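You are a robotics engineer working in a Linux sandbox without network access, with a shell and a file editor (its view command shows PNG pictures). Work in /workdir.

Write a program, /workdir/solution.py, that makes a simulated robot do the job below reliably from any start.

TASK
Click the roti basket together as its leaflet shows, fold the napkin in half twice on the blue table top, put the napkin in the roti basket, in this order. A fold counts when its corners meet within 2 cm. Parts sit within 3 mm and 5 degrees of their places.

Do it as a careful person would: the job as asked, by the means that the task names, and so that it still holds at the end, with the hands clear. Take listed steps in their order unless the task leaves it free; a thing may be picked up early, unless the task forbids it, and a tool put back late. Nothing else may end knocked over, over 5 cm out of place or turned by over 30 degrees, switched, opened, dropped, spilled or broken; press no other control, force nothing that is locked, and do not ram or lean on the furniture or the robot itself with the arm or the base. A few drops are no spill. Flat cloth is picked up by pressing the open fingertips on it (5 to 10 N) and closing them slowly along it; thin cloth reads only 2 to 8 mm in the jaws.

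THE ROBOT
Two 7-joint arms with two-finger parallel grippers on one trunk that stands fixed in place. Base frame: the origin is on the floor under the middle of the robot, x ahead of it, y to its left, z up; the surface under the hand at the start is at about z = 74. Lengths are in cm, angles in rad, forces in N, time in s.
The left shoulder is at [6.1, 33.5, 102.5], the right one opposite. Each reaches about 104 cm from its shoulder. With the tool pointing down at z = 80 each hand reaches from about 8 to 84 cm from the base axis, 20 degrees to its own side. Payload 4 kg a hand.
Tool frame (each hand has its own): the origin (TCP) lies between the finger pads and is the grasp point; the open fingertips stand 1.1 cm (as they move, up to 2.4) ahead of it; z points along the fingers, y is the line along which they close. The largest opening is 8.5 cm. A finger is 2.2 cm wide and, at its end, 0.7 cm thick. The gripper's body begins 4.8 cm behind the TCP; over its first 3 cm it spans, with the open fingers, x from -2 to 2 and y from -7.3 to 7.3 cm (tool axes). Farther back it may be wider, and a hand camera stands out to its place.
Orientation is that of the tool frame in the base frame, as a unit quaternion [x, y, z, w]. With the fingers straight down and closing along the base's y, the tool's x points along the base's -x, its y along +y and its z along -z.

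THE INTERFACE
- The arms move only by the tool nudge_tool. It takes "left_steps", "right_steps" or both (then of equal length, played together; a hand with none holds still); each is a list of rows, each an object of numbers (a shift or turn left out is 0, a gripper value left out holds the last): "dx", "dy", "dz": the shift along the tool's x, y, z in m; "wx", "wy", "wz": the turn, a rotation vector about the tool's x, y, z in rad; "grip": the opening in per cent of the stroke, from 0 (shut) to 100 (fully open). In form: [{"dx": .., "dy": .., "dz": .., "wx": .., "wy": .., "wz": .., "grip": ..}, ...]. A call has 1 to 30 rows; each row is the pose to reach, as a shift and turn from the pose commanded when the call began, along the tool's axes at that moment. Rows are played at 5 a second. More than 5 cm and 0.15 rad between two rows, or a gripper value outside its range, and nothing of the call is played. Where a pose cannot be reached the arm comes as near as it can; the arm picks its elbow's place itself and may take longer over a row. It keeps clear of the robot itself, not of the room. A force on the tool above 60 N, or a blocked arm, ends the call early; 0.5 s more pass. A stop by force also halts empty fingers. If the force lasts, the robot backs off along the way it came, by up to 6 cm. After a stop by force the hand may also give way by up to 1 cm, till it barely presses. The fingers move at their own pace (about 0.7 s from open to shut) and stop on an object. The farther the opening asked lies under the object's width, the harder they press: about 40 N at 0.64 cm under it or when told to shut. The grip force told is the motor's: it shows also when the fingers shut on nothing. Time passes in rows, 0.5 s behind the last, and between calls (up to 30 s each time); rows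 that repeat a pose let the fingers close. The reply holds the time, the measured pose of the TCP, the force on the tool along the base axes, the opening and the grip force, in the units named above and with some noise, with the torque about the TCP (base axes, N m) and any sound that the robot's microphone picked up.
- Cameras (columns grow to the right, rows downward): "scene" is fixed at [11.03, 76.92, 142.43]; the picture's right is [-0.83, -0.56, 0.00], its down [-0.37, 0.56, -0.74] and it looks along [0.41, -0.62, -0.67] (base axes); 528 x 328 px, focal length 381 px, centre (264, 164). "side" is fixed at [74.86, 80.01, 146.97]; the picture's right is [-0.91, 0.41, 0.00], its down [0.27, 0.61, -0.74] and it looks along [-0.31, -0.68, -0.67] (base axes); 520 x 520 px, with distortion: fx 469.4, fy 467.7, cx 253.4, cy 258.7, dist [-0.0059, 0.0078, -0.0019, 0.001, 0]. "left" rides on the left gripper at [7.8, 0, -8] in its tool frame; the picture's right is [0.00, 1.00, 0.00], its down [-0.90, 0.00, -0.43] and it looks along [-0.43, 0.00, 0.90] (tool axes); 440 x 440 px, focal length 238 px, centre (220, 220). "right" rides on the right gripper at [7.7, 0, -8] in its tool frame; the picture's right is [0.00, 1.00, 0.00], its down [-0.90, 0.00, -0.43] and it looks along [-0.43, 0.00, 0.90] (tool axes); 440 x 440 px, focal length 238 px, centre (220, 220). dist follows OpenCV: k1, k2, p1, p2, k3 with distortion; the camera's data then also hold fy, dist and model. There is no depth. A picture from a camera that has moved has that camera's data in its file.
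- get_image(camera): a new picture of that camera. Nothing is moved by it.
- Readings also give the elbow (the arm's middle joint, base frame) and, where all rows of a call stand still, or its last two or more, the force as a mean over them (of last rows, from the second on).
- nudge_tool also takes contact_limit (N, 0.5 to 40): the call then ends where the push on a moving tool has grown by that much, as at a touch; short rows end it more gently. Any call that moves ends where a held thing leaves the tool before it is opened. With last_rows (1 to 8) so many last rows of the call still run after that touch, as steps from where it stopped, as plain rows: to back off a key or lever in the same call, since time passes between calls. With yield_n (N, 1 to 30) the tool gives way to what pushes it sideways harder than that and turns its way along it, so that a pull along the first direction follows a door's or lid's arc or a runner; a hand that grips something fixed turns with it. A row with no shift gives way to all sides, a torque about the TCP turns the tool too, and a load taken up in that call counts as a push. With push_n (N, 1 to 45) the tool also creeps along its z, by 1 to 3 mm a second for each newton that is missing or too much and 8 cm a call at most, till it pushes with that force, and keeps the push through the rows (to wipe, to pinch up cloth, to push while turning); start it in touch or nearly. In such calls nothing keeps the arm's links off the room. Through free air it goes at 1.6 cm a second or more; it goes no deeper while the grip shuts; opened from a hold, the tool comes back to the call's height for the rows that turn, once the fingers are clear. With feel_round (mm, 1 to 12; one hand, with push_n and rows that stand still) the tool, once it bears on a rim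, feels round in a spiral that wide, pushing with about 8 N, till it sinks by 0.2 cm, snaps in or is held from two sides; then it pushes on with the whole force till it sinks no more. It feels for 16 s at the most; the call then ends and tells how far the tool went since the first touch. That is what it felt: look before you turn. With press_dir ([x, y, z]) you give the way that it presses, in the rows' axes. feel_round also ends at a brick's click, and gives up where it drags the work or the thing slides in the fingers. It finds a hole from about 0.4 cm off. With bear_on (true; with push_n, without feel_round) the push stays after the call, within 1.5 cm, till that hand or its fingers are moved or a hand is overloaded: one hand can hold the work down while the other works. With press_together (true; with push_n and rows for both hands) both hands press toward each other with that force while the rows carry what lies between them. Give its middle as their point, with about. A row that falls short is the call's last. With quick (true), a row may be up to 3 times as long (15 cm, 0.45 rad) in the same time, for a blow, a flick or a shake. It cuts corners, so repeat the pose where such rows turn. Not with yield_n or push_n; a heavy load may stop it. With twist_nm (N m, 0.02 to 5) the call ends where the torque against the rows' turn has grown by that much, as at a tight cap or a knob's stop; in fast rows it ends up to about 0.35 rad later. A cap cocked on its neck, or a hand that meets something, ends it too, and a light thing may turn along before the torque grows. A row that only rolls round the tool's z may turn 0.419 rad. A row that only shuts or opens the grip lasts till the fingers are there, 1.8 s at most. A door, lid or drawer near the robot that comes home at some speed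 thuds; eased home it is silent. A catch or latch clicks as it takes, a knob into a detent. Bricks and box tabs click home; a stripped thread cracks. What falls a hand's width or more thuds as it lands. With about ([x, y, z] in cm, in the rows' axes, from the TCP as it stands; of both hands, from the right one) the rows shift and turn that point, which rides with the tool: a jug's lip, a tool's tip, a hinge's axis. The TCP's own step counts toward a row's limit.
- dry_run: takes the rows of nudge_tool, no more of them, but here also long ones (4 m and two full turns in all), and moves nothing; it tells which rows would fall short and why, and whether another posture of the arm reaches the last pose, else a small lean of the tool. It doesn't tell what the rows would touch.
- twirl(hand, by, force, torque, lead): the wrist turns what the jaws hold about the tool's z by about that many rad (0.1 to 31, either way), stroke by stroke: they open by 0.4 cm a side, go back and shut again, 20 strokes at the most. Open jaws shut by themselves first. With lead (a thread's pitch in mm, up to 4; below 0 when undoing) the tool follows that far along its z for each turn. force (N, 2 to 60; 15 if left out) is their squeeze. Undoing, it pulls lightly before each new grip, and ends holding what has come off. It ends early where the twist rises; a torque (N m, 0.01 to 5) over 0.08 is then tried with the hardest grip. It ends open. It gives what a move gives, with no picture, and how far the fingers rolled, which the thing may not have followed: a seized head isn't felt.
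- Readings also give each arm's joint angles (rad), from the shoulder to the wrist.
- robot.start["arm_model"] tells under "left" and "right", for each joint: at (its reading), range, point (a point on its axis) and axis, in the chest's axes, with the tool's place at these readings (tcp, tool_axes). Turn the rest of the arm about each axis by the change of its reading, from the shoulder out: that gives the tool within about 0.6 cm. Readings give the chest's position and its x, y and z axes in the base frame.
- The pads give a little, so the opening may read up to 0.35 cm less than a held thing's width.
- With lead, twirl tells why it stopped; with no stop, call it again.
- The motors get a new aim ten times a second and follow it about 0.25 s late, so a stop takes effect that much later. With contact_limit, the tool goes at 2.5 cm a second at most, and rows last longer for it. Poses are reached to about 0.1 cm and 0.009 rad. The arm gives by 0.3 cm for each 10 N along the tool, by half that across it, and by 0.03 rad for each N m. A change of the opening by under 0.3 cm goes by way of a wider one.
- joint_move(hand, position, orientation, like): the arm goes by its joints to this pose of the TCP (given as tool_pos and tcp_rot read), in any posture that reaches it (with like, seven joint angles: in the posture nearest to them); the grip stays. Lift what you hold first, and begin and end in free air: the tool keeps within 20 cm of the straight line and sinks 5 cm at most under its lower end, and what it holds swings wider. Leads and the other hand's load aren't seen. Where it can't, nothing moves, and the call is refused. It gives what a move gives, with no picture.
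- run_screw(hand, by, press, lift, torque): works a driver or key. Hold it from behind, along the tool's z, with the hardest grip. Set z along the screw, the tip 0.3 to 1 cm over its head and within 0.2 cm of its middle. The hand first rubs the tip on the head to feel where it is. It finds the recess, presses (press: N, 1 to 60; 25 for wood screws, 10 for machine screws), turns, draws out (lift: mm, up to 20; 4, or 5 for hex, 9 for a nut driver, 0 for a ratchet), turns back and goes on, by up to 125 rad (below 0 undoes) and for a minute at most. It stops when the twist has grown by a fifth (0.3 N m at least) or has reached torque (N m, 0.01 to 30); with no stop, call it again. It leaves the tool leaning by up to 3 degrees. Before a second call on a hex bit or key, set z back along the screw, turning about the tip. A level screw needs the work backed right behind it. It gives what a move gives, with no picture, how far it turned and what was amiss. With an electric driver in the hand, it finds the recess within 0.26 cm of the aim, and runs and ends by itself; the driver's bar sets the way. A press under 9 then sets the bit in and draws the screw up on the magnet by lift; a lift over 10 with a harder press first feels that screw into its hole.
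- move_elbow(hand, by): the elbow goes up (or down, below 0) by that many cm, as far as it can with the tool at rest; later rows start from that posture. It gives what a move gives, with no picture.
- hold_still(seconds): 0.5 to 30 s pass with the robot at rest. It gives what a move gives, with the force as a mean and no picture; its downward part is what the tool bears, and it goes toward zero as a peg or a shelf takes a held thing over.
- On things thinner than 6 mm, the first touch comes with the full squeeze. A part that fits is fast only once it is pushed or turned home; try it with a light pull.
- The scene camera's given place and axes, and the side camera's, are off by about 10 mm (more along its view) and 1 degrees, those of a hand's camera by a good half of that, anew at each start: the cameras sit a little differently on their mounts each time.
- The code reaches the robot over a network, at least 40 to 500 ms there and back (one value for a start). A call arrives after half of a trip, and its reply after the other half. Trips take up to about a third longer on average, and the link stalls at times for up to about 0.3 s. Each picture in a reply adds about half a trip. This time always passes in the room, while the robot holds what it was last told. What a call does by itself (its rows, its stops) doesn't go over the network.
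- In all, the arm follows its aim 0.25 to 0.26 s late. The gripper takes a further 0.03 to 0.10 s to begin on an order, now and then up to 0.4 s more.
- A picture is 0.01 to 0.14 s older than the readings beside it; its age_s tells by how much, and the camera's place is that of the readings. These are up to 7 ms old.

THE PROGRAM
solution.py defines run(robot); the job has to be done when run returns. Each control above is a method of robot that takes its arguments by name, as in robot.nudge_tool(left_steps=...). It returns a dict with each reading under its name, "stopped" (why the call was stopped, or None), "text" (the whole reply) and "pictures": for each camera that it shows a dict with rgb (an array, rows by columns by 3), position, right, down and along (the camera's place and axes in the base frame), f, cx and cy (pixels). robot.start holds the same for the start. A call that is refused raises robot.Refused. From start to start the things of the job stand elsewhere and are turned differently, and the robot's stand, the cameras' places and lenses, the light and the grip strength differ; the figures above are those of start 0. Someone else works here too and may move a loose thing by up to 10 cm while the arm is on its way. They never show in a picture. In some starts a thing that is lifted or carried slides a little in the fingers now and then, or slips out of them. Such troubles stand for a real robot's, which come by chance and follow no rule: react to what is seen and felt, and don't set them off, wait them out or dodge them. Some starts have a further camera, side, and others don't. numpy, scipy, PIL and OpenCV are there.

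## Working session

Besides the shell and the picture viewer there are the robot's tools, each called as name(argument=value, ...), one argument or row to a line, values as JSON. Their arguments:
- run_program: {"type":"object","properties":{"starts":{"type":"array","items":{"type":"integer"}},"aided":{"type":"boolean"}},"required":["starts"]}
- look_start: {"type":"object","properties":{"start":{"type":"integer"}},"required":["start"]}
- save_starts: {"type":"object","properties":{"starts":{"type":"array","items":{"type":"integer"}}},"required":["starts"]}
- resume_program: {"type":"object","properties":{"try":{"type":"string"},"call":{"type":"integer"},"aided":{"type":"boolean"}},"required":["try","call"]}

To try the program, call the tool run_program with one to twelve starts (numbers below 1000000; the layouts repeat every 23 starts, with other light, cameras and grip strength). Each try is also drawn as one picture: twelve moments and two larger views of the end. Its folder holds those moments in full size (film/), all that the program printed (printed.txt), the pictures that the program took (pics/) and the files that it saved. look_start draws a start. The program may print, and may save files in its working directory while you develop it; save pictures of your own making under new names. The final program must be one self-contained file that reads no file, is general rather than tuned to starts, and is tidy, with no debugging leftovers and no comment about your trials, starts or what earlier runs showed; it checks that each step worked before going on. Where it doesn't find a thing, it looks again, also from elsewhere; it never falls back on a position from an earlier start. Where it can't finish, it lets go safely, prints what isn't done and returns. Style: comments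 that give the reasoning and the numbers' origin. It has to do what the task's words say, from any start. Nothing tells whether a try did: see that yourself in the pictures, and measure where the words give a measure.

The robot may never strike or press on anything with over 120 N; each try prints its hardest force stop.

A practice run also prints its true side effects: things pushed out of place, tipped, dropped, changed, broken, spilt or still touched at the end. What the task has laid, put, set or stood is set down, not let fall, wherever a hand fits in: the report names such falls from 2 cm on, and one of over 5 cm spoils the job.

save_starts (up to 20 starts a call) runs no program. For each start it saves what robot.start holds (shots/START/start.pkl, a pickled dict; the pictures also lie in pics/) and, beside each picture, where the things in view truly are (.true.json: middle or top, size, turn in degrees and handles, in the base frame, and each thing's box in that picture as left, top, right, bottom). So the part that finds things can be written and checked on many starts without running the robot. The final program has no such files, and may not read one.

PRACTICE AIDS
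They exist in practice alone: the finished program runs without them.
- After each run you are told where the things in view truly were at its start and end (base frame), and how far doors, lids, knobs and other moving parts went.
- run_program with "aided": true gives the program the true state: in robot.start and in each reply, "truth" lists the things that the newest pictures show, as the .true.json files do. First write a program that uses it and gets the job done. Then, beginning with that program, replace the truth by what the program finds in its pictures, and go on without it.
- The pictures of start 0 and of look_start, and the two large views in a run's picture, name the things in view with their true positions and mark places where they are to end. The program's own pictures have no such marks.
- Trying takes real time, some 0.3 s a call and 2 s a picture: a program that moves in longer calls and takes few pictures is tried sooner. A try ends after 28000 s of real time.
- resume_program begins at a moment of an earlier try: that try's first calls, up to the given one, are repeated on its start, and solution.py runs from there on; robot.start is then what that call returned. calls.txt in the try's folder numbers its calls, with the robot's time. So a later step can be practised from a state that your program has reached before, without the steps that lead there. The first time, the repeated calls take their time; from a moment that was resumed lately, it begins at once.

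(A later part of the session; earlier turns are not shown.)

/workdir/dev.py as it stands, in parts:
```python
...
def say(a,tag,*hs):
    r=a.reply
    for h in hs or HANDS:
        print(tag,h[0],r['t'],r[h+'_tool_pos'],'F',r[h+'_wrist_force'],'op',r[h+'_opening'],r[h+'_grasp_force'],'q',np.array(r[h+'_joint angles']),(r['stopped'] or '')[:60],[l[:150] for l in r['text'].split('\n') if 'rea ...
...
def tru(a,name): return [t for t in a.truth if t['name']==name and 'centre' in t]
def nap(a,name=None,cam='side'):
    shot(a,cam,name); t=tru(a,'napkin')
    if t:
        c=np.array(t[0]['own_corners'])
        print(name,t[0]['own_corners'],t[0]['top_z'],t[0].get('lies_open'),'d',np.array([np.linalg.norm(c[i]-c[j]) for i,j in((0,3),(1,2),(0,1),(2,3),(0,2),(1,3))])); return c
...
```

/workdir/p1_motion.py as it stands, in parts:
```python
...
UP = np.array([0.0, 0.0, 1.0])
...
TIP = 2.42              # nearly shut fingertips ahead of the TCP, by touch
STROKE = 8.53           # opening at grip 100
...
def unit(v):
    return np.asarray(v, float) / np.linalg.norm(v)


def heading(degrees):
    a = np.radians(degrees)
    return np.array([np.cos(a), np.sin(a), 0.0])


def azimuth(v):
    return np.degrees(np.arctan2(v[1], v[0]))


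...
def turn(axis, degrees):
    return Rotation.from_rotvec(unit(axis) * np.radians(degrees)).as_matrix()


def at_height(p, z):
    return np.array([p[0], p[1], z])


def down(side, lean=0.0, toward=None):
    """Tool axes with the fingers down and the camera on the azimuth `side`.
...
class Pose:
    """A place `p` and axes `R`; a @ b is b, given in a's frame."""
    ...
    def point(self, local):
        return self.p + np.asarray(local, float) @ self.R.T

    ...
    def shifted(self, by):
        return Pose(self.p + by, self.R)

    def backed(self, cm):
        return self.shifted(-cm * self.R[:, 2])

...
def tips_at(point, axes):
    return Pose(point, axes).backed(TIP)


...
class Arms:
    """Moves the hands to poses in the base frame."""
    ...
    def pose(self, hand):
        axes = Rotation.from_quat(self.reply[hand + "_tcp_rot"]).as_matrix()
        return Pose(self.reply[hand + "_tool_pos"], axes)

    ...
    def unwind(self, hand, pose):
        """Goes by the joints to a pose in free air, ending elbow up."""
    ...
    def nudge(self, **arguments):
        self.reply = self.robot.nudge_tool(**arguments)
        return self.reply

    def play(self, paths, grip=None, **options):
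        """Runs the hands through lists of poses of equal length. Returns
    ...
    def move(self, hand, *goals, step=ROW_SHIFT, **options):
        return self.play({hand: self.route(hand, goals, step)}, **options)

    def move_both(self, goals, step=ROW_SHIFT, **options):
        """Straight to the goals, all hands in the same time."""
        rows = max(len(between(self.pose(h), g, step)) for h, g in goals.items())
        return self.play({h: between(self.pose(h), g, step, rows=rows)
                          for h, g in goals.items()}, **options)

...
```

```bash
cd /workdir && cat > pin.py <<'E'
import sys,re,ast,glob,numpy as np
np.set_printoptions(precision=1,suppress=True,linewidth=200,floatmode='fixed')
for run in sys.argv[1:]:
  print('run',run)
  for d in sorted(glob.glob(f'runs/{run}_*'),key=lambda s:int(s.split('start')[-1])):
    C={};ops=[];v='';T={}
    for l in open(d+'/log.txt'):
        m=re.match(r'(\w+) (\[\[.*?\]\]) (\S+)',l)
        if m: C[m.group(1)]=np.array(ast.literal_eval(m.group(2)));T[m.group(1)]=m.group(3)
        if l.startswith('variant'): v=l.strip()[8:50]
        if l.startswith('pinched'): ops.append((re.search(r'op (\S+)',l).group(1),re.search(r', ([\d.]+)\] F',l).group(1)))
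    if 'pin2' in C:
        h=[k for k in C if k.startswith('hang2')]
        l=[k for k in C if k.startswith('laid2')]
        print(v,'dy',(C['pin2']-C['f1'])[:,1],'hang',C[h[0]][:,2]-C[h[0]][:,2].min() if h else '',ops[2:4],'top',T['f1'],T.get('f2'))
E
python pin.py 014 015 017 018; python -c "import mujoco" ; pip list 2>/dev/null | head -40
```

```text
run 014Traceback (most recent call last):
  File "/workdir/pin.py", line 11, in <module>
    if l.startswith('pinched'): ops.append((re.search(r'op (\S+)',l).group(1),re.search(r', ([\d.]+)\] F',l).group(1)))
                                                                              ^^^^^^^^^^^^^^^^^^^^^^^^^^^^^^^^^^^^
AttributeError: 'NoneType' object has no attribute 'group'
```

```bash
cd /workdir && grep pinched runs/014_start0/log.txt | head -4; grep pinched runs/018_start0/log.txt | head -4; python -c "import mujoco; print(mujoco.__version__)" 2>&1 | tail -1
```

```text
pinched 29.5 [56.72, 9.5, 76.52] [0.688, 0.725, 0.004, 0.001] F [0.9, 0.4, 6.4] T [0.0, -0.05, 0.02] op 0.21 39.8 j7 -1.639  []
pinched 29.5 [57.74, -14.62, 76.51] [0.724, -0.69, -0.001, -0.002] F [-0.9, -0.9, 6.9] T [-0.05, 0.03, 0.02] op 0.16 39.7 j7 -1.747  []
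pinched 71.1 [49.12, -2.44, 76.73] [-0.03, 0.994, 0.002, 0.105] F [0.1, 0.1, 7.9] T [0.02, 0.03, 0.03] op 0.33 4.1 j7 -2.908  []
pinched 71.1 [59.52, -2.04, 76.71] [0.995, 0.028, -0.099, 0.002] F [0.6, -1.2, 7.7] T [0.04, 0.0, 0.01] op 0.34 11.9 j7 -0.49  []
pinched l 46.7 [56.65, 9.56, 76.52] F [-0.3, 0.4, 8.0] op 0.18 39.9 q [ 0.42  0.89 -0.02  1.43  0.03  0.81 -2.07]  []
pinched r 46.7 [57.76, -14.55, 76.52] F [-0.2, -0.4, 7.3] op 0.15 39.4 q [ 0.27  0.89 -0.12  1.46  0.13  0.8  -1.96]  []
pinched r 89.1 [43.69, -2.59, 76.56] F [0.1, -0.1, 6.2] op 0.15 39.5 q [ 0.12  1.06 -1.05  1.79  1.23  1.02  1.5 ]  []
pinched l 89.1 [55.1, -1.95, 76.64] F [-0.2, 1.2, 7.9] op 0.17 39.5 q [ 0.42  1.06 -0.37  1.1   0.29  1.1  -0.83]  []
3.10.0
```

```bash
cd /workdir && sed -i "s/re.search(r', (\[\\\\d.\]+)\\\\\] F',l)/re.search(r', ([\\\\d.]+)\\\\]',l)/" pin.py && grep -n "pinched" pin.py && python pin.py 014 015 017 018
```

```text
11:        if l.startswith('pinched'): ops.append((re.search(r'op (\S+)',l).group(1),re.search(r', ([\d.]+)\]',l).group(1)))
run 014
run 015
run 017
0 (2.7, 3.3, 4.4, 7, 12, 10, 0) dy [-1.0  0.1  1.3 -1.7] hang [0.0 0.0 4.1 4.1] [('0.16', '76.71'), ('0.18', '76.7')] top 75.6 76.8
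1 (2.7, 3.3, 4.0, 7, 12, 10, 0) dy [-1.1  0.3  1.7 -1.7] hang [0.0 0.5 4.5 4.0] [('0.67', '76.88'), ('0.15', '76.7')] top 75.5 76.6
2 (2.7, 3.3, 4.4, 10, 12, 10, 1) dy [-1.8  1.3  1.3 -2.2] hang [0.5 0.0 0.3 0.7] [('0.25', '76.73'), ('0.26', '76.69')] top 75.6 76.5
3 (2.7, 3.3, 4.4, 5, 12, 10, 1) dy [-1.9  1.3  1.2 -1.8] hang [0.1 0.0 0.4 0.3] [('0.38', '76.78'), ('0.48', '76.64')] top 75.6 76.2
4 (2.0, 3.3, 4.4, 7, 10, 10, 0) dy [-1.8  1.3  1.4 -1.8] hang [0.0 0.4 0.4 0.3] [('0.19', '76.68'), ('0.36', '76.66')] top 75.6 76.4
5 (3.3, 3.3, 4.4, 7, 14, 10, 1) dy [-2.0  0.4  1.7 -2.4] hang [0.0 0.0 0.1 0.1] [('0.46', '76.74'), ('0.56', '76.74')] top 75.8 77.8
6 (1.5, 2.7, 4.4, 7, 6, 10, 0) dy [-1.8  1.7  1.8 -1.8] hang [0.0 0.2 0.2 0.1] [('0.38', '76.61'), ('0.42', '76.64')] top 75.5 76.5
7 (2.7, 3.3, 4.7, 7, 12, 10, 1) dy [-2.1  1.5  1.4 -2.1] hang [0.0 0.3 1.1 0.7] [('0.6', '76.69'), ('0.69', '76.7')] top 75.6 77.4
8 (2.7, 3.3, 4.4, 7, 12, 5, 0) dy [-1.9  1.4  1.6 -1.9] hang [0.2 0.0 0.3 0.6] [('0.31', '76.71'), ('0.26', '76.71')] top 75.5 76.8
9 (2.7, 3.3, 4.2, 7, 12, 7, 1) dy [-0.4  1.3  0.9 -1.7] hang [0.0 0.0 2.3 5.3] [('0.23', '76.72'), ('0.16', '76.72')] top 75.8 76.6
10 (2.0, 3.0, 3.7, 7, 8, 10, 0) dy [-1.7  1.6  2.0 -1.7] hang [0.0 0.3 1.1 1.2] [('0.24', '76.65'), ('0.23', '76.66')] top 75.5 76.7
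11 (1.0, 3.3, 4.2, 7, 7, 10, 1) dy [-1.8  1.7  1.7 -1.8] hang [0.0 0.4 0.5 0.4] [('0.47', '76.59'), ('0.28', '76.66')] top 75.5 76.5
run 018
0 dy [-1.7  0.3  1.8 -1.7] hang [1.5 0.0 3.3 3.4] [('0.15', '76.56'), ('0.17', '76.64')] top 75.6 77.0
1 dy [-1.8  1.4  3.4 -1.8] hang [0.0 0.1 2.6 0.2] [('0.16', '76.59'), ('0.29', '76.64')] top 75.6 77.3
2 dy [-1.8  0.8  1.9 -2.1] hang [0.0 0.0 1.8 2.1] [('0.22', '76.57'), ('0.43', '76.66')] top 75.5 77.4
3 dy [-0.9  0.9  1.8 -1.9] hang [0.0 0.0 1.8 1.5] [('0.69', '76.7'), ('0.23', '76.64')] top 75.6 76.7
4 dy [-1.7  1.2  1.7 -1.7] hang [0.0 0.2 0.6 0.4] [('0.22', '76.58'), ('0.29', '76.66')] top 75.6 76.5
5 dy [-2.0  0.8  1.6 -2.4] hang [0.3 0.0 1.1 1.1] [('0.25', '76.54'), ('0.18', '76.73')] top 75.6 76.7
6 dy [-1.7  1.3  1.6 -1.7] hang [0.0 0.0 0.6 0.4] [('0.24', '76.56'), ('0.28', '76.64')] top 75.6 76.6
7 dy [-2.0  1.3  2.3 -2.0] hang [0.0 0.0 1.0 1.0] [('0.29', '76.55'), ('0.39', '76.66')] top 75.6 77.4
8 dy [-1.7  0.4  1.7 -1.7] hang [0.0 0.0 3.4 3.5] [('0.25', '76.62'), ('0.18', '76.64')] top 75.6 77.3
9 dy [-2.1  1.5  1.6 -2.1] hang [0.0 0.0 1.7 4.4] [('0.16', '76.52'), ('0.67', '76.64')] top 75.8 77.7
10 dy [-1.8  1.7  1.8 -2.1] hang [0.0 0.2 0.9 0.8] [('0.44', '76.54'), ('0.24', '76.64')] top 76.2 76.5
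11 dy [-1.8  0.8  1.7 -1.7] hang [0.0 0.0 1.9 1.7] [('0.46', '76.56'), ('0.21', '76.65')] top 75.6 76.4
```

```bash
cd /workdir && ls runs; for r in 013 014 015; do for d in $(ls -d runs/${r}_* | sort -V | head -12); do echo $d; grep -E "^(variant|f1|pin2|hang2|laid2|f2|h2|l2)" $d/log.txt | cut -c1-200 | head -7; done; done | head -120
```

```text
002_start1
004_start0
005_start0
006_start0
007_start0
008_start0
009_start0
010_start0
011_start0
012_start0
012_start23
012_start46
012_start69
013_start0
013_start23
013_start46
013_start69
014_start0
014_start115
014_start138
014_start161
014_start23
014_start46
014_start69
014_start92
015_start0
015_start115
015_start138
015_start161
015_start23
015_start46
015_start69
015_start92
017_start0
017_start115
017_start138
017_start161
017_start184
017_start207
017_start23
017_start230
017_start253
017_start46
017_start69
017_start92
018_start0
018_start115
018_start138
018_start161
018_start184
018_start207
018_start23
018_start230
018_start253
018_start46
018_start69
018_start92
runs/013_start0
variant 0 4.5 7 5 8
runs/013_start23
variant 1 5.5 7 6.5 8
runs/013_start46
variant 2 4.5 7 6 15
runs/013_start69
variant 3 6.5 7 8 10
runs/014_start0
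variant 0 4.3 0 4.3 7 2.5
f1 [[60.9, 13.5, 74.1], [62.4, -16.8, 74.1], [62.5, -17.0, 74.3], [60.6, 12.9, 74.2]] 75.6 0.53 {}
runs/014_start23
variant 1 4.3 0.4 4.5 12 2.5
f1 [[60.8, 13.2, 74.1], [61.9, -17.1, 74.1], [62.1, -17.4, 74.3], [60.7, 12.7, 74.2]] 75.6 0.52 {}
runs/014_start46
variant 2 4.3 -0.4 4.5 5 2.5
f1 [[60.5, 13.5, 74.1], [62.5, -16.7, 74.1], [62.8, -17.2, 74.2], [60.4, 12.9, 74.2]] 75.5 0.53 {}
runs/014_start69
variant 3 4.0 0 4.5 7 1.3
f1 [[68.4, 11.7, 74.1], [68.3, -18.1, 74.1], [70.2, -18.2, 74.1], [69.3, 10.9, 74.2]] 77.9 0.34 {}
runs/014_start92
variant 4 4.6 0 5.5 7 2.5
f1 [[60.7, 13.5, 74.1], [62.2, -16.7, 74.1], [62.5, -17.1, 74.3], [60.3, 13.0, 74.2]] 75.6 0.53 {}
runs/014_start115
variant 5 4.0 0.4 6.5 7 2.5
f1 [[61.3, 12.9, 74.1], [61.6, -17.4, 74.1], [61.9, -17.6, 74.3], [60.9, 12.6, 74.2]] 75.6 0.52 {}
runs/014_start138
variant 6 4.0 -0.4 8.3 7 2.5
f1 [[53.8, 15.5, 74.1], [62.1, -13.7, 74.1], [62.7, -17.5, 74.2], [61.6, 12.7, 74.1]] 75.7 0.61 {}
runs/014_start161
variant 7 3.7 0 3.8 7 2.0
f1 [[60.9, 13.3, 74.1], [62.1, -17.0, 74.1], [62.4, -17.2, 74.3], [60.6, 12.8, 74.2]] 75.6 0.53 {}
runs/015_start0
variant 0 4.5 2.5 0
f1 [[62.5, 13.7, 74.1], [64.2, -16.5, 74.1], [64.5, -16.8, 74.3], [62.3, 13.3, 74.2]] 75.6 0.53 d [ 0.46  0.47 30.25 30.18 30.57 29.86]
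f2 [[61.7, 8.5, 74.3], [61.0, 7.5, 74.2], [60.9, 6.9, 74.1], [60.9, 8.1, 74.4]] 76.5 0.26 d [0.9  0.62 1.22 1.24 1.8  0.64]
runs/015_start23
variant 1 4.5 2.5 1
f1 [[62.7, 13.4, 74.1], [62.9, -16.8, 74.1], [64.0, -17.5, 74.2], [62.5, 12.6, 74.2]] 75.8 0.52 d [ 0.83  1.31 30.2  30.14 30.93 29.4 ]
f2 [[62.5, 7.7, 74.1], [61.3, 7.0, 74.1], [63.9, 5.8, 74.1], [63.2, 5.8, 74.4]] 76.7 0.27 d [2.05 2.86 1.39 0.76 2.36 2.27]
runs/015_start46
variant 2 4.5 2.0 2
f1 [[62.9, 13.4, 74.1], [64.2, -16.9, 74.1], [64.6, -17.2, 74.3], [62.5, 13.0, 74.2]] 75.5 0.53 d [ 0.57  0.54 30.33 30.27 30.65 29.95]
f2 [[55.7, 10.0, 74.1], [46.4, 6.6, 74.1], [61.2, 5.3, 74.1], [60.3, 6.7, 74.1]] 77.8 0.36 d [ 5.66 14.86  9.9   1.66  7.23 13.9 ]
runs/015_start69
variant 3 4.5 2.0 3
f1 [[69.8, 15.3, 74.1], [69.0, -14.0, 74.1], [69.5, -14.3, 74.1], [74.0, 13.1, 74.1]] 78.1 0.31 d [ 4.74  0.58 29.31 27.77 29.6  27.56]
f2 [[69.8, 15.3, 74.1], [69.0, -14.0, 74.1], [69.5, -14.3, 74.1], [74.0, 13.1, 74.1]] 78.1 0.31 d [ 4.74  0.58 29.31 27.77 29.6  27.56]
runs/015_start92
variant 4 5.0 2.5 4
f1 [[63.0, 13.5, 74.1], [64.2, -16.8, 74.1], [64.5, -17.1, 74.2], [62.5, 13.1, 74.2]] 75.6 0.53 d [ 0.65  0.44 30.32 30.27 30.64 29.95]
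f2 [[61.2, 7.2, 74.1], [59.7, 4.4, 74.1], [63.6, 2.6, 74.1], [61.8, 5.5, 74.2]] 77.3 0.29 d [1.81 4.3  3.18 3.41 5.19 2.37]
runs/015_start115
variant 5 5.0 2.5 5
f1 [[62.7, 13.4, 74.1], [64.1, -16.9, 74.1], [64.4, -17.1, 74.3], [62.3, 13.0, 74.2]] 75.6 0.53 d [ 0.57  0.41 30.33 30.17 30.55 29.95]
f2 [[60.4, 7.1, 74.1], [60.3, 6.2, 74.1], [62.1, 5.3, 74.1], [61.3, 5.5, 74.4]] 77.1 0.27 d [1.86 2.01 0.91 0.88 2.48 1.26]
runs/015_start138
variant 6 5.5 2.5 6
f1 [[62.6, 13.5, 74.1], [64.2, -16.8, 74.1], [64.6, -17.0, 74.3], [62.1, 13.1, 74.2]] 75.6 0.53 d [ 0.65  0.49 30.34 30.2  30.57 29.97]
f2 [[59.9, 9.4, 74.1], [62.8, 5.7, 74.3], [63.7, 5.5, 74.1], [62.0, 6.3, 74.3]] 76.8 0.29 d [3.75 0.94 4.71 1.89 5.45 1.  ]
runs/015_start161
variant 7 5.5 2.0 7
f1 [[62.6, 13.3, 74.1], [62.9, -16.8, 74.1], [64.3, -17.5, 74.2], [62.4, 12.7, 74.2]] 75.8 0.52 d [ 0.64  1.57 30.1  30.26 30.85 29.5 ]
f2 [[61.3, 7.2, 74.1], [62.4, 6.7, 74.2], [64.0, 3.2, 74.1], [61.6, 6.1, 74.3]] 77.5 0.26 d [1.16 3.85 1.21 3.77 4.83 1.  ]
```

```bash
cd /workdir && cat > cbase.py <<'E'
def pinch(a,S,W,F=7,n=None,above=0.7):
    n=n or int(round(W/0.37))
    g=W/STROKE*100
    T={h:p.shifted(above*UP) for h,p in S.items()}
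    if W>5:
        tip=np.interp(g,[20,35,60,100],[2.42,2.35,2.06,1.08]); T={h:p.backed(tip-2.3) for h,p in T.items()}
    ok=a.move_both(T,step=2,grip=W); a.move_both(T)
    if not ok: say(a,'short False',*S)
    a.nudge(**{h+'_steps':[{}]*7 for h in S},push_n=F)
    rows=[{}]*2+[{'grip':min(100,x)} for x in np.linspace(g,0,n)]+[{'grip':0}]
    a.nudge(**{h+'_steps':rows for h in S},push_n=F); say(a,'pinched',*S)
def lay(a,S,d,shift,prof,tag='',step=1.1):
    """prof: (travel, height, tilt) knots"""
    if len(S)==2:
        h0,h1=S; u=unit(S[h1].p-S[h0].p); S={h0:S[h0].shifted(0.1*u),h1:S[h1].shifted(-0.1*u)}
    def at(p,s,z,t): return tips_at(p.point([0,0,TIP])+shift+d*s+z*UP,turn(np.cross(UP,d),t)@p.R)
    ok=a.move_both({h:at(p,*prof[0]) for h,p in S.items()},step=1.6)
    if not ok: say(a,f'up {ok}',*S)
    if tag: nap(a,'hang'+tag)
    P={h:sum(([at(p,*(np.array(k0)+f*(np.array(k1)-k0))) for f in np.linspace(0,1,int(max(np.hypot(k1[0]-k0[0],k1[1]-k0[1])/step,abs(k1[2]-k0[2])/6))+2)[1:]] for k0,k1 in zip(prof,prof[1:])),[]) for h,p in S.items()}
    ok=a.play(P)
    if not ok: say(a,f'dn {ok}',*S)
    if tag: nap(a,'laid'+tag)
def release(a,S,d,far=3,op=2.1,rise=2.5):
    E={h:a.pose(h) for h in S}
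    a.play({h:[E[h]]*3 for h in S},grip=op)
    a.play({h:[E[h].shifted(d*far*f+rise*f*UP) for f in np.linspace(0.1,1,6)]+[E[h].shifted(d*far+(rise+6*f)*UP) for f in np.linspace(0.3,1,3)] for h in S})
def fold1(a,W=4.4):
    a.unwind('left',Pose([48,18,92],down(60))); a.unwind('right',Pose([48,-22,92],down(-60)))
    A,B,C,D=nap(a)
    ml,mr=(A+D)/2,(B+C)/2; u=unit(at_height(ml-mr,0)); yaw=azimuth(u)
    S={'left':tips_at(ml-3*u,down(yaw)),'right':tips_at(mr+3*u,down(yaw+180))}
    a.move_both({h:S[h].shifted(5*UP) for h in S},grip=W)
    pinch(a,S,W,n=12)
    lay(a,S,heading(180),np.array([8.,0,0]),[(0,17,0),(21,0.6,0)]); release(a,S,heading(180))
    return nap(a,'f1')
E
cat > c4.py <<'E'
def main(robot,k):
    a=Arms(robot)
    W2=[4.5,4.5,4.5,4.5,4.9,4.9,6.4,6.4,6.4,8.5,8.5,8.5][k%12]; NI,IN,L=1.5,3.3,9
    print('variant',k,W2)
    c=fold1(a)
    e=c.mean(0); u=unit(at_height(c[0]+c[3]-c[1]-c[2],0)); v=np.cross(u,UP); yaw=azimuth(v)
    S={'right':tips_at(e-(15-NI)*v+0.15*UP,down(yaw+180,-L)),'left':tips_at(e-IN*v+0.15*UP,down(yaw,-L))}
    a.move('left',Pose([56,22,86],S['left'].R))
    for h in S: a.move(h,S[h].shifted(5*UP),grip=W2)
    pinch(a,S,W2,8); nap(a,'pin2')
    lay(a,S,u,-u*14,[(0,16,0),(8,11.5,20),(19,1.5,48),(20,1.4,48)],tag='2')
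    release(a,S,u,4,2.0,1.0); c=nap(a,'f2')
    t=tru(a,'napkin')[0]; K=np.array(t['corners']); m=K.mean(0); m[2]=74.1; print('K',K.tolist())
    cu=np.sort((K-m)@u)[2:].mean()
    ins,W3=0.7,4.2
    S={'right':tips_at(m+u*(cu-ins)-5*v,down(yaw+180,-L)),'left':tips_at(m+u*(cu-ins)+5*v,down(yaw,-L))}
    a.move_both({h:S[h].shifted(6*UP) for h in S},grip=W3)
    pinch(a,S,W3,8); nap(a,'pin3')
    lay(a,S,u,-u*18,[(0,17,0),(4,13,5),(16,1.0,15),(17,1.0,15)],tag='3')
    release(a,S,u,1.5); c=nap(a,'f3')
E
cat p1_motion.py dev.py cbase.py c4.py > solution.py
cat > cl.py <<'E'
import sys,re,ast,glob,numpy as np
np.set_printoptions(precision=1,suppress=True,linewidth=200,floatmode='fixed')
f=lambda x:'('+' '.join('%.1f'%v for v in x)+')'
for d in sorted(glob.glob(f'runs/{sys.argv[1]}_*'),key=lambda s:int(s.split('start')[-1])):
    out=[];ops=[];prev=None
    for l in open(d+'/log.txt'):
        if l.startswith(('variant','repinch','note')): out.append(l.strip().replace('variant',''))
        elif 'False' in l or 'Error' in l: out.append(l[:20]+l[-130:].strip())
        elif l.startswith('pinched'): ops.append(re.search(r'op (\S+)',l).group(1))
        else:
            m=re.match(r'(\w+) (\[\[.*\]\]) (\S+)',l)
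            if m and m.group(1) not in('None','K'):
                c=np.array(ast.literal_eval(m.group(2))); n=m.group(1)
                err=max(np.linalg.norm(a-b) for a in c for b in c)
                if n=='f1': out.append('f1 %.1f'%max(np.linalg.norm(c[3]-c[0]),np.linalg.norm(c[2]-c[1])))
                elif n.startswith('hang'): out.append(f'{n} z{f(c[:,2]-c[:,2].min())} %.1f'%err)
                elif n.startswith('pin'): out.append(f'{n} {f(np.linalg.norm((c-prev)[:,:2],axis=1))}')
                elif n[0]=='f': out.append(f'{n} **%.1f** x{f(c[:3,0]-c[3,0])} y{f(c[:3,1]-c[3,1])} top {m.group(3)}'%err)
                else: out.append(f'{n} %.1f'%err)
                prev=c
    print(re.sub(r' +',' ',' | '.join(out)),' '.join(ops[2:]))
E
```

```text
(no output)
```

run_program(
  starts=[0,23,46,69,92,115,138,161,184,207,230,253],
  aided=true,
)

```text
start 0: the program ran to its end; ended at 131 s after 43 calls; force stops 0; side effects: none; picture: runs/019_start0/film.png
truly, at the start (base frame, cm): roti basket middle [57.6, -37.9, 76.2], turned -93.0 degrees; steam grid middle [49.2, 22.5, 74.8], turned 91.0 degrees; steam grid middle [48.7, 42.1, 74.8], turned 159.0 degrees; basket handle middle [68.0, 33.8, 77.2], turned -90.0 degrees; rim trim middle [43.7, -29.8, 74.6], turned -89.0 degrees; basket handle middle [68.0, 26.8, 77.2], turned -90.0 degrees; rim trim middle [74.8, -32.1, 74.6], turned -77.0 degrees; napkin middle [57.6, -2.8, 74.0], its own corners [[41.2, 12.2, 74.1], [42.6, -18.0, 74.1], [73.0, -17.3, 74.2], [71.6, 13.0, 74.1]], 100% lying open; blue table top top [70.0, -6.7, 74.0], turned -90.0 degrees; roti basket top [57.6, -37.9, 75.2], turned -93.0 degrees; roti basket leaflet middle [86.2, 4.4, 87.3], turned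 -90.0 degrees
truly, at the end (base frame, cm): roti basket middle [57.6, -37.9, 76.2], turned -93.0 degrees; steam grid middle [49.2, 22.5, 74.8], turned 91.0 degrees; steam grid middle [48.7, 42.1, 74.8], turned 159.0 degrees; basket handle middle [68.0, 33.8, 77.2], turned -90.0 degrees; rim trim middle [43.7, -29.9, 74.6], turned -89.0 degrees; basket handle middle [68.0, 26.8, 77.2], turned -90.0 degrees; rim trim middle [74.8, -32.1, 74.6], turned -77.0 degrees; napkin middle [46.7, -21.9, 76.6], its own corners [[50.9, -18.3, 74.1], [51.7, -18.6, 74.1], [55.1, -20.2, 74.1], [45.5, -13.9, 74.1]], 18% lying open; blue table top top [70.0, -6.7, 74.0], turned -90.0 degrees; roti basket top [57.6, -37.9, 75.2], turned -93.0 degrees; roti basket leaflet middle [86.2, 4.4, 87.3], turned -90.0 degrees

start 23: the program ran to its end; ended at 115 s after 44 calls; force stops 0; side effects: none; picture: runs/019_start23/film.png
truly, at the start (base frame, cm): roti basket middle [57.6, -37.9, 76.2], turned -93.0 degrees; steam grid middle [49.2, 22.5, 74.8], turned 91.0 degrees; steam grid middle [48.7, 42.1, 74.8], turned 159.0 degrees; basket handle middle [68.0, 33.8, 77.2], turned -90.0 degrees; rim trim middle [43.7, -29.8, 74.6], turned -89.0 degrees; basket handle middle [68.0, 26.8, 77.2], turned -90.0 degrees; rim trim middle [74.8, -32.1, 74.6], turned -77.0 degrees; napkin middle [57.6, -2.8, 74.0], its own corners [[41.2, 12.2, 74.1], [42.6, -18.0, 74.1], [73.0, -17.3, 74.2], [71.6, 13.0, 74.1]], 100% lying open; blue table top top [70.0, -6.7, 74.0], turned -90.0 degrees; roti basket top [57.6, -37.9, 75.2], turned -93.0 degrees; roti basket leaflet middle [86.2, 4.4, 87.3], turned -90.0 degrees
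truly, at the end (base frame, cm): roti basket middle [57.6, -37.9, 76.2], turned -93.0 degrees; steam grid middle [49.2, 22.5, 74.8], turned 91.0 degrees; steam grid middle [48.7, 42.1, 74.8], turned 159.0 degrees; basket handle middle [68.0, 33.8, 77.2], turned -90.0 degrees; rim trim middle [43.7, -29.9, 74.6], turned -89.0 degrees; basket handle middle [68.0, 26.8, 77.2], turned -90.0 degrees; rim trim middle [74.8, -32.1, 74.6], turned -77.0 degrees; napkin middle [51.7, -18.2, 75.5], its own corners [[56.6, -15.7, 74.1], [55.0, -16.0, 74.1], [58.2, -16.7, 74.1], [57.8, -13.7, 74.0]], 24% lying open; blue table top top [70.0, -6.7, 74.0], turned -90.0 degrees; roti basket top [57.6, -37.9, 75.2], turned -93.0 degrees; roti basket leaflet middle [86.2, 4.4, 87.3], turned -90.0 degrees

start 46: the program ran to its end; ended at 116 s after 43 calls; force stops 0; side effects: none; picture: runs/019_start46/film.png
truly, at the start (base frame, cm): roti basket middle [57.6, -37.9, 76.2], turned -93.0 degrees; steam grid middle [49.2, 22.5, 74.8], turned 91.0 degrees; steam grid middle [48.7, 42.1, 74.8], turned 159.0 degrees; basket handle middle [68.0, 33.8, 77.2], turned -90.0 degrees; rim trim middle [43.7, -29.8, 74.6], turned -89.0 degrees; basket handle middle [68.0, 26.8, 77.2], turned -90.0 degrees; rim trim middle [74.8, -32.1, 74.6], turned -77.0 degrees; napkin middle [57.6, -2.8, 74.0], its own corners [[41.2, 12.2, 74.1], [42.6, -18.0, 74.1], [73.0, -17.3, 74.2], [71.6, 13.0, 74.1]], 100% lying open; blue table top top [70.0, -6.7, 74.0], turned -90.0 degrees; roti basket top [57.6, -37.9, 75.2], turned -93.0 degrees
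truly, at the end (base frame, cm): roti basket middle [57.6, -37.9, 76.2], turned -93.0 degrees; steam grid middle [49.2, 22.5, 74.8], turned 91.0 degrees; steam grid middle [48.7, 42.1, 74.8], turned 159.0 degrees; basket handle middle [68.0, 33.8, 77.2], turned -90.0 degrees; rim trim middle [43.7, -29.9, 74.6], turned -89.0 degrees; basket handle middle [68.0, 26.8, 77.2], turned -90.0 degrees; rim trim middle [74.8, -32.1, 74.6], turned -77.0 degrees; napkin middle [48.0, -19.7, 76.1], its own corners [[47.9, -16.1, 74.1], [49.4, -18.8, 74.0], [51.5, -15.1, 74.0], [54.9, -17.5, 74.1]], 23% lying open; blue table top top [70.0, -6.7, 74.0], turned -90.0 degrees; roti basket top [57.6, -37.9, 75.2], turned -93.0 degrees; roti basket leaflet middle [86.2, 4.4, 87.3], turned -90.0 degrees

start 69: the program ran to its end; ended at 111 s after 46 calls; force stops 0; side effects: none; picture: runs/019_start69/film.png
truly, at the start (base frame, cm): roti basket middle [57.6, -37.9, 76.2], turned -93.0 degrees; steam grid middle [49.2, 22.5, 74.8], turned 91.0 degrees; steam grid middle [48.7, 42.1, 74.8], turned 159.0 degrees; basket handle middle [68.0, 33.8, 77.2], turned -90.0 degrees; rim trim middle [43.7, -29.8, 74.6], turned -89.0 degrees; basket handle middle [68.0, 26.8, 77.2], turned -90.0 degrees; rim trim middle [74.8, -32.1, 74.6], turned -77.0 degrees; napkin middle [57.6, -2.8, 74.0], its own corners [[41.2, 12.2, 74.1], [42.6, -18.0, 74.1], [73.0, -17.3, 74.2], [71.6, 13.0, 74.1]], 100% lying open; blue table top top [70.0, -6.7, 74.0], turned -90.0 degrees; roti basket top [57.6, -37.9, 75.2], turned -93.0 degrees; roti basket leaflet middle [86.2, 4.4, 87.3], turned -90.0 degrees
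truly, at the end (base frame, cm): roti basket middle [57.6, -37.9, 76.2], turned -93.0 degrees; steam grid middle [49.2, 22.5, 74.8], turned 91.0 degrees; steam grid middle [48.7, 42.1, 74.8], turned 159.0 degrees; basket handle middle [68.0, 33.8, 77.2], turned -90.0 degrees; rim trim middle [43.7, -29.9, 74.6], turned -89.0 degrees; basket handle middle [68.0, 26.8, 77.2], turned -90.0 degrees; rim trim middle [74.8, -32.1, 74.6], turned -77.0 degrees; napkin middle [50.5, -15.0, 75.1], its own corners [[58.2, -12.6, 74.1], [55.4, -16.0, 74.0], [57.9, -17.0, 74.1], [57.5, -12.4, 74.2]], 21% lying open; blue table top top [70.0, -6.7, 74.0], turned -90.0 degrees; roti basket top [57.6, -37.9, 75.2], turned -93.0 degrees; roti basket leaflet middle [86.2, 4.4, 87.3], turned -90.0 degrees

start 92: the program ran to its end; ended at 119 s after 45 calls; force stops 0; side effects: none; picture: runs/019_start92/film.png
truly, at the start (base frame, cm): roti basket middle [57.6, -37.9, 76.2], turned -93.0 degrees; steam grid middle [49.2, 22.5, 74.8], turned 91.0 degrees; steam grid middle [48.7, 42.1, 74.8], turned 159.0 degrees; basket handle middle [68.0, 33.8, 77.2], turned -90.0 degrees; rim trim middle [43.7, -29.8, 74.6], turned -89.0 degrees; basket handle middle [68.0, 26.8, 77.2], turned -90.0 degrees; rim trim middle [74.8, -32.1, 74.6], turned -77.0 degrees; napkin middle [57.6, -2.8, 74.0], its own corners [[41.2, 12.2, 74.1], [42.6, -18.0, 74.1], [73.0, -17.3, 74.2], [71.6, 13.0, 74.1]], 100% lying open; blue table top top [70.0, -6.7, 74.0], turned -90.0 degrees; roti basket top [57.6, -37.9, 75.2], turned -93.0 degrees
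truly, at the end (base frame, cm): roti basket middle [57.6, -37.9, 76.2], turned -93.0 degrees; steam grid middle [49.2, 22.5, 74.8], turned 91.0 degrees; steam grid middle [48.7, 42.1, 74.8], turned 159.0 degrees; basket handle middle [68.0, 33.8, 77.2], turned -90.0 degrees; rim trim middle [43.7, -29.8, 74.6], turned -89.0 degrees; basket handle middle [68.0, 26.8, 77.2], turned -90.0 degrees; rim trim middle [74.8, -32.1, 74.6], turned -77.0 degrees; napkin middle [47.0, -4.0, 74.8], its own corners [[47.0, -9.9, 74.1], [40.9, -14.8, 74.1], [55.7, -10.3, 74.2], [55.2, -9.2, 74.1]], 34% lying open; blue table top top [70.0, -6.7, 74.0], turned -90.0 degrees; roti basket top [57.6, -37.9, 75.2], turned -93.0 degrees; roti basket leaflet middle [86.2, 4.4, 87.3], turned -90.0 degrees

start 115: the program ran to its end; ended at 107 s after 43 calls; force stops 0; side effects: none; picture: runs/019_start115/film.png
truly, at the start (base frame, cm): roti basket middle [57.6, -37.9, 76.2], turned -93.0 degrees; steam grid middle [49.3, 22.5, 74.8], turned 91.0 degrees; steam grid middle [48.8, 42.1, 74.8], turned 159.0 degrees; basket handle middle [68.0, 33.7, 77.2], turned -90.0 degrees; rim trim middle [43.7, -29.9, 74.6], turned -89.0 degrees; basket handle middle [68.0, 26.8, 77.2], turned -90.0 degrees; rim trim middle [74.8, -32.1, 74.6], turned -77.0 degrees; napkin middle [57.6, -2.8, 74.0], its own corners [[41.3, 12.2, 74.1], [42.6, -18.1, 74.1], [73.0, -17.3, 74.2], [71.6, 12.9, 74.1]], 100% lying open; blue table top top [70.0, -6.7, 74.0], turned -90.0 degrees; roti basket top [57.6, -37.9, 75.2], turned -93.0 degrees
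truly, at the end (base frame, cm): roti basket middle [57.6, -37.9, 76.2], turned -93.0 degrees; steam grid middle [49.3, 22.5, 74.8], turned 91.0 degrees; steam grid middle [48.8, 42.1, 74.8], turned 159.0 degrees; basket handle middle [68.0, 33.7, 77.2], turned -90.0 degrees; rim trim middle [43.7, -29.9, 74.6], turned -89.0 degrees; basket handle middle [68.0, 26.8, 77.2], turned -90.0 degrees; rim trim middle [74.8, -32.1, 74.6], turned -77.0 degrees; napkin middle [46.2, -21.1, 76.5], its own corners [[44.0, -17.1, 74.1], [51.1, -20.5, 74.1], [54.1, -17.1, 74.1], [45.8, -17.8, 74.3]], 21% lying open; blue table top top [70.0, -6.7, 74.0], turned -90.0 degrees; roti basket top [57.6, -37.9, 75.2], turned -93.0 degrees; roti basket leaflet middle [86.2, 4.3, 87.3], turned -90.0 degrees

start 138: the program ran to its end; ended at 137 s after 45 calls; force stops 0; side effects: none; picture: runs/019_start138/film.png
truly, at the start (base frame, cm): roti basket middle [57.6, -37.9, 76.2], turned -93.0 degrees; steam grid middle [49.2, 22.5, 74.8], turned 91.0 degrees; steam grid middle [48.7, 42.1, 74.8], turned 159.0 degrees; basket handle middle [68.0, 33.8, 77.2], turned -90.0 degrees; rim trim middle [43.7, -29.8, 74.6], turned -89.0 degrees; basket handle middle [68.0, 26.8, 77.2], turned -90.0 degrees; rim trim middle [74.8, -32.1, 74.6], turned -77.0 degrees; napkin middle [57.6, -2.8, 74.0], its own corners [[41.2, 12.2, 74.1], [42.6, -18.0, 74.1], [73.0, -17.3, 74.2], [71.6, 13.0, 74.1]], 100% lying open; blue table top top [70.0, -6.7, 74.0], turned -90.0 degrees; roti basket top [57.6, -37.9, 75.2], turned -93.0 degrees; roti basket leaflet middle [86.2, 4.4, 87.3], turned -90.0 degrees
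truly, at the end (base frame, cm): roti basket middle [57.6, -37.9, 76.2], turned -93.0 degrees; steam grid middle [49.2, 22.5, 74.8], turned 91.0 degrees; steam grid middle [48.7, 42.1, 74.8], turned 159.0 degrees; basket handle middle [68.0, 33.8, 77.2], turned -90.0 degrees; rim trim middle [43.7, -29.8, 74.6], turned -89.0 degrees; basket handle middle [68.0, 26.8, 77.2], turned -90.0 degrees; rim trim middle [74.8, -32.1, 74.6], turned -77.0 degrees; napkin middle [50.2, -0.3, 74.5], its own corners [[58.0, -8.4, 74.2], [56.6, -6.7, 74.3], [57.6, -6.7, 74.5], [57.4, -7.7, 74.1]], 27% lying open; blue table top top [70.0, -6.7, 74.0], turned -90.0 degrees; roti basket top [57.6, -37.9, 75.2], turned -93.0 degrees; roti basket leaflet middle [86.2, 4.4, 87.3], turned -90.0 degrees

start 161: the program ran to its end; ended at 112 s after 44 calls; force stops 0; side effects: none; picture: runs/019_start161/film.png
truly, at the start (base frame, cm): roti basket middle [57.6, -37.9, 76.2], turned -93.0 degrees; steam grid middle [49.2, 22.5, 74.8], turned 91.0 degrees; steam grid middle [48.7, 42.1, 74.8], turned 159.0 degrees; basket handle middle [68.0, 33.8, 77.2], turned -90.0 degrees; rim trim middle [43.7, -29.8, 74.6], turned -89.0 degrees; basket handle middle [68.0, 26.8, 77.2], turned -90.0 degrees; rim trim middle [74.8, -32.1, 74.6], turned -77.0 degrees; napkin middle [57.6, -2.8, 74.0], its own corners [[41.2, 12.2, 74.1], [42.6, -18.0, 74.1], [73.0, -17.3, 74.2], [71.6, 13.0, 74.1]], 100% lying open; blue table top top [70.0, -6.7, 74.0], turned -90.0 degrees; roti basket top [57.6, -37.9, 75.2], turned -93.0 degrees
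truly, at the end (base frame, cm): roti basket middle [57.6, -37.9, 76.2], turned -93.0 degrees; steam grid middle [49.2, 22.5, 74.8], turned 91.0 degrees; steam grid middle [48.7, 42.1, 74.8], turned 159.0 degrees; basket handle middle [68.0, 33.8, 77.2], turned -90.0 degrees; rim trim middle [43.7, -29.8, 74.6], turned -89.0 degrees; basket handle middle [68.0, 26.8, 77.2], turned -90.0 degrees; rim trim middle [74.8, -32.1, 74.6], turned -77.0 degrees; napkin middle [53.0, -14.4, 75.3], its own corners [[59.8, -13.1, 74.1], [56.3, -16.7, 74.0], [56.8, -18.3, 74.1], [59.9, -13.2, 74.1]], 20% lying open; blue table top top [70.0, -6.7, 74.0], turned -90.0 degrees; roti basket top [57.6, -37.9, 75.2], turned -93.0 degrees; roti basket leaflet middle [86.2, 4.4, 87.3], turned -90.0 degrees

start 184: the program ran to its end; ended at 128 s after 45 calls; force stops 0; side effects: none; picture: runs/019_start184/film.png
truly, at the start (base frame, cm): roti basket middle [57.6, -37.9, 76.2], turned -93.0 degrees; steam grid middle [49.2, 22.5, 74.8], turned 91.0 degrees; steam grid middle [48.7, 42.1, 74.8], turned 159.0 degrees; basket handle middle [68.0, 33.8, 77.2], turned -90.0 degrees; rim trim middle [43.7, -29.8, 74.6], turned -89.0 degrees; basket handle middle [68.0, 26.8, 77.2], turned -90.0 degrees; rim trim middle [74.8, -32.1, 74.6], turned -77.0 degrees; napkin middle [57.6, -2.8, 74.0], its own corners [[41.2, 12.2, 74.1], [42.6, -18.0, 74.1], [73.0, -17.3, 74.2], [71.6, 13.0, 74.1]], 100% lying open; blue table top top [70.0, -6.7, 74.0], turned -90.0 degrees; roti basket top [57.6, -37.9, 75.2], turned -93.0 degrees; roti basket leaflet middle [86.2, 4.4, 87.3], turned -90.0 degrees
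truly, at the end (base frame, cm): roti basket middle [57.6, -37.9, 76.2], turned -93.0 degrees; steam grid middle [49.2, 22.5, 74.8], turned 91.0 degrees; steam grid middle [48.7, 42.1, 74.8], turned 159.0 degrees; basket handle middle [68.0, 33.8, 77.2], turned -90.0 degrees; rim trim middle [43.7, -29.8, 74.6], turned -89.0 degrees; basket handle middle [68.0, 26.8, 77.2], turned -90.0 degrees; rim trim middle [74.8, -32.1, 74.6], turned -77.0 degrees; napkin middle [48.9, -0.9, 75.0], its own corners [[50.7, -11.4, 74.1], [51.5, -10.1, 74.2], [58.0, -6.1, 74.3], [56.6, -7.1, 74.1]], 28% lying open; blue table top top [70.0, -6.7, 74.0], turned -90.0 degrees; roti basket top [57.6, -37.9, 75.2], turned -93.0 degrees; roti basket leaflet middle [86.2, 4.4, 87.3], turned -90.0 degrees

start 207: the program ran to its end; ended at 132 s after 47 calls; force stops 0; side effects: none; picture: runs/019_start207/film.png
truly, at the start (base frame, cm): roti basket middle [57.6, -37.9, 76.2], turned -93.0 degrees; steam grid middle [49.2, 22.5, 74.8], turned 91.0 degrees; steam grid middle [48.7, 42.1, 74.8], turned 159.0 degrees; basket handle middle [68.0, 33.8, 77.2], turned -90.0 degrees; rim trim middle [43.7, -29.8, 74.6], turned -89.0 degrees; basket handle middle [68.0, 26.8, 77.2], turned -90.0 degrees; rim trim middle [74.8, -32.1, 74.6], turned -77.0 degrees; napkin middle [57.6, -2.8, 74.0], its own corners [[41.2, 12.2, 74.1], [42.6, -18.0, 74.1], [73.0, -17.3, 74.2], [71.6, 13.0, 74.1]], 100% lying open; blue table top top [70.0, -6.7, 74.0], turned -90.0 degrees; roti basket top [57.6, -37.9, 75.2], turned -93.0 degrees; roti basket leaflet middle [86.2, 4.4, 87.3], turned -90.0 degrees
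truly, at the end (base frame, cm): roti basket middle [57.6, -37.9, 76.2], turned -93.0 degrees; steam grid middle [49.2, 22.5, 74.8], turned 91.0 degrees; steam grid middle [48.7, 42.1, 74.8], turned 159.0 degrees; basket handle middle [68.0, 33.8, 77.2], turned -90.0 degrees; rim trim middle [43.7, -29.8, 74.6], turned -89.0 degrees; basket handle middle [68.0, 26.8, 77.2], turned -90.0 degrees; rim trim middle [74.8, -32.1, 74.6], turned -77.0 degrees; napkin middle [48.2, 0.4, 74.5], its own corners [[48.3, -10.8, 74.1], [52.0, -10.2, 74.1], [58.7, -4.3, 74.2], [58.9, 0.7, 74.1]], 33% lying open; blue table top top [70.0, -6.7, 74.0], turned -90.0 degrees; roti basket top [57.6, -37.9, 75.2], turned -93.0 degrees; roti basket leaflet middle [86.2, 4.4, 87.3], turned -90.0 degrees

start 230: the program ran to its end; ended at 124 s after 44 calls; force stops 0; side effects: none; picture: runs/019_start230/film.png
truly, at the start (base frame, cm): roti basket middle [57.6, -37.9, 76.2], turned -93.0 degrees; steam grid middle [49.2, 22.5, 74.8], turned 91.0 degrees; steam grid middle [48.7, 42.1, 74.8], turned 159.0 degrees; basket handle middle [68.0, 33.8, 77.2], turned -90.0 degrees; rim trim middle [43.7, -29.8, 74.6], turned -89.0 degrees; basket handle middle [68.0, 26.8, 77.2], turned -90.0 degrees; rim trim middle [74.8, -32.1, 74.6], turned -77.0 degrees; napkin middle [57.6, -2.8, 74.0], its own corners [[41.2, 12.2, 74.1], [42.6, -18.0, 74.1], [73.0, -17.3, 74.2], [71.6, 13.0, 74.1]], 100% lying open; blue table top top [70.0, -6.7, 74.0], turned -90.0 degrees; roti basket top [57.6, -37.9, 75.2], turned -93.0 degrees; roti basket leaflet middle [86.2, 4.4, 87.3], turned -90.0 degrees
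truly, at the end (base frame, cm): roti basket middle [57.6, -37.9, 76.2], turned -93.0 degrees; steam grid middle [49.2, 22.5, 74.8], turned 91.0 degrees; steam grid middle [48.7, 42.1, 74.8], turned 159.0 degrees; basket handle middle [68.0, 33.8, 77.2], turned -90.0 degrees; rim trim middle [43.7, -29.9, 74.6], turned -89.0 degrees; basket handle middle [68.0, 26.8, 77.2], turned -90.0 degrees; rim trim middle [74.8, -32.1, 74.6], turned -77.0 degrees; napkin middle [49.2, -19.0, 76.0], its own corners [[52.3, -15.7, 74.1], [53.9, -18.1, 74.1], [57.6, -19.3, 74.1], [53.6, -15.8, 74.0]], 18% lying open; blue table top top [70.0, -6.7, 74.0], turned -90.0 degrees; roti basket top [57.6, -37.9, 75.2], turned -93.0 degrees; roti basket leaflet middle [86.2, 4.4, 87.3], turned -90.0 degrees

start 253: the program ran to its end; ended at 129 s after 47 calls; force stops 0; side effects: none; picture: runs/019_start253/film.png
truly, at the start (base frame, cm): roti basket middle [57.6, -37.9, 76.2], turned -93.0 degrees; steam grid middle [49.2, 22.5, 74.8], turned 91.0 degrees; steam grid middle [48.7, 42.1, 74.8], turned 159.0 degrees; basket handle middle [68.0, 33.8, 77.2], turned -90.0 degrees; rim trim middle [43.7, -29.8, 74.6], turned -89.0 degrees; basket handle middle [68.0, 26.8, 77.2], turned -90.0 degrees; rim trim middle [74.8, -32.1, 74.6], turned -77.0 degrees; napkin middle [57.6, -2.8, 74.0], its own corners [[41.2, 12.2, 74.1], [42.6, -18.0, 74.1], [73.0, -17.3, 74.2], [71.6, 13.0, 74.1]], 100% lying open; blue table top top [70.0, -6.7, 74.0], turned -90.0 degrees; roti basket top [57.6, -37.9, 75.2], turned -93.0 degrees; roti basket leaflet middle [86.2, 4.4, 87.3], turned -90.0 degrees
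truly, at the end (base frame, cm): roti basket middle [57.6, -37.9, 76.2], turned -93.0 degrees; steam grid middle [49.2, 22.5, 74.8], turned 91.0 degrees; steam grid middle [48.7, 42.1, 74.8], turned 159.0 degrees; basket handle middle [68.0, 33.8, 77.2], turned -90.0 degrees; rim trim middle [43.7, -29.8, 74.6], turned -89.0 degrees; basket handle middle [68.0, 26.8, 77.2], turned -90.0 degrees; rim trim middle [74.8, -32.1, 74.6], turned -77.0 degrees; napkin middle [49.0, 0.7, 74.6], its own corners [[50.6, -9.0, 74.1], [52.7, -9.0, 74.1], [55.7, -7.8, 74.2], [55.8, -5.3, 74.1]], 28% lying open; blue table top top [70.0, -6.7, 74.0], turned -90.0 degrees; roti basket top [57.6, -37.9, 75.2], turned -93.0 degrees; roti basket leaflet middle [86.2, 4.4, 87.3], turned -90.0 degrees
```

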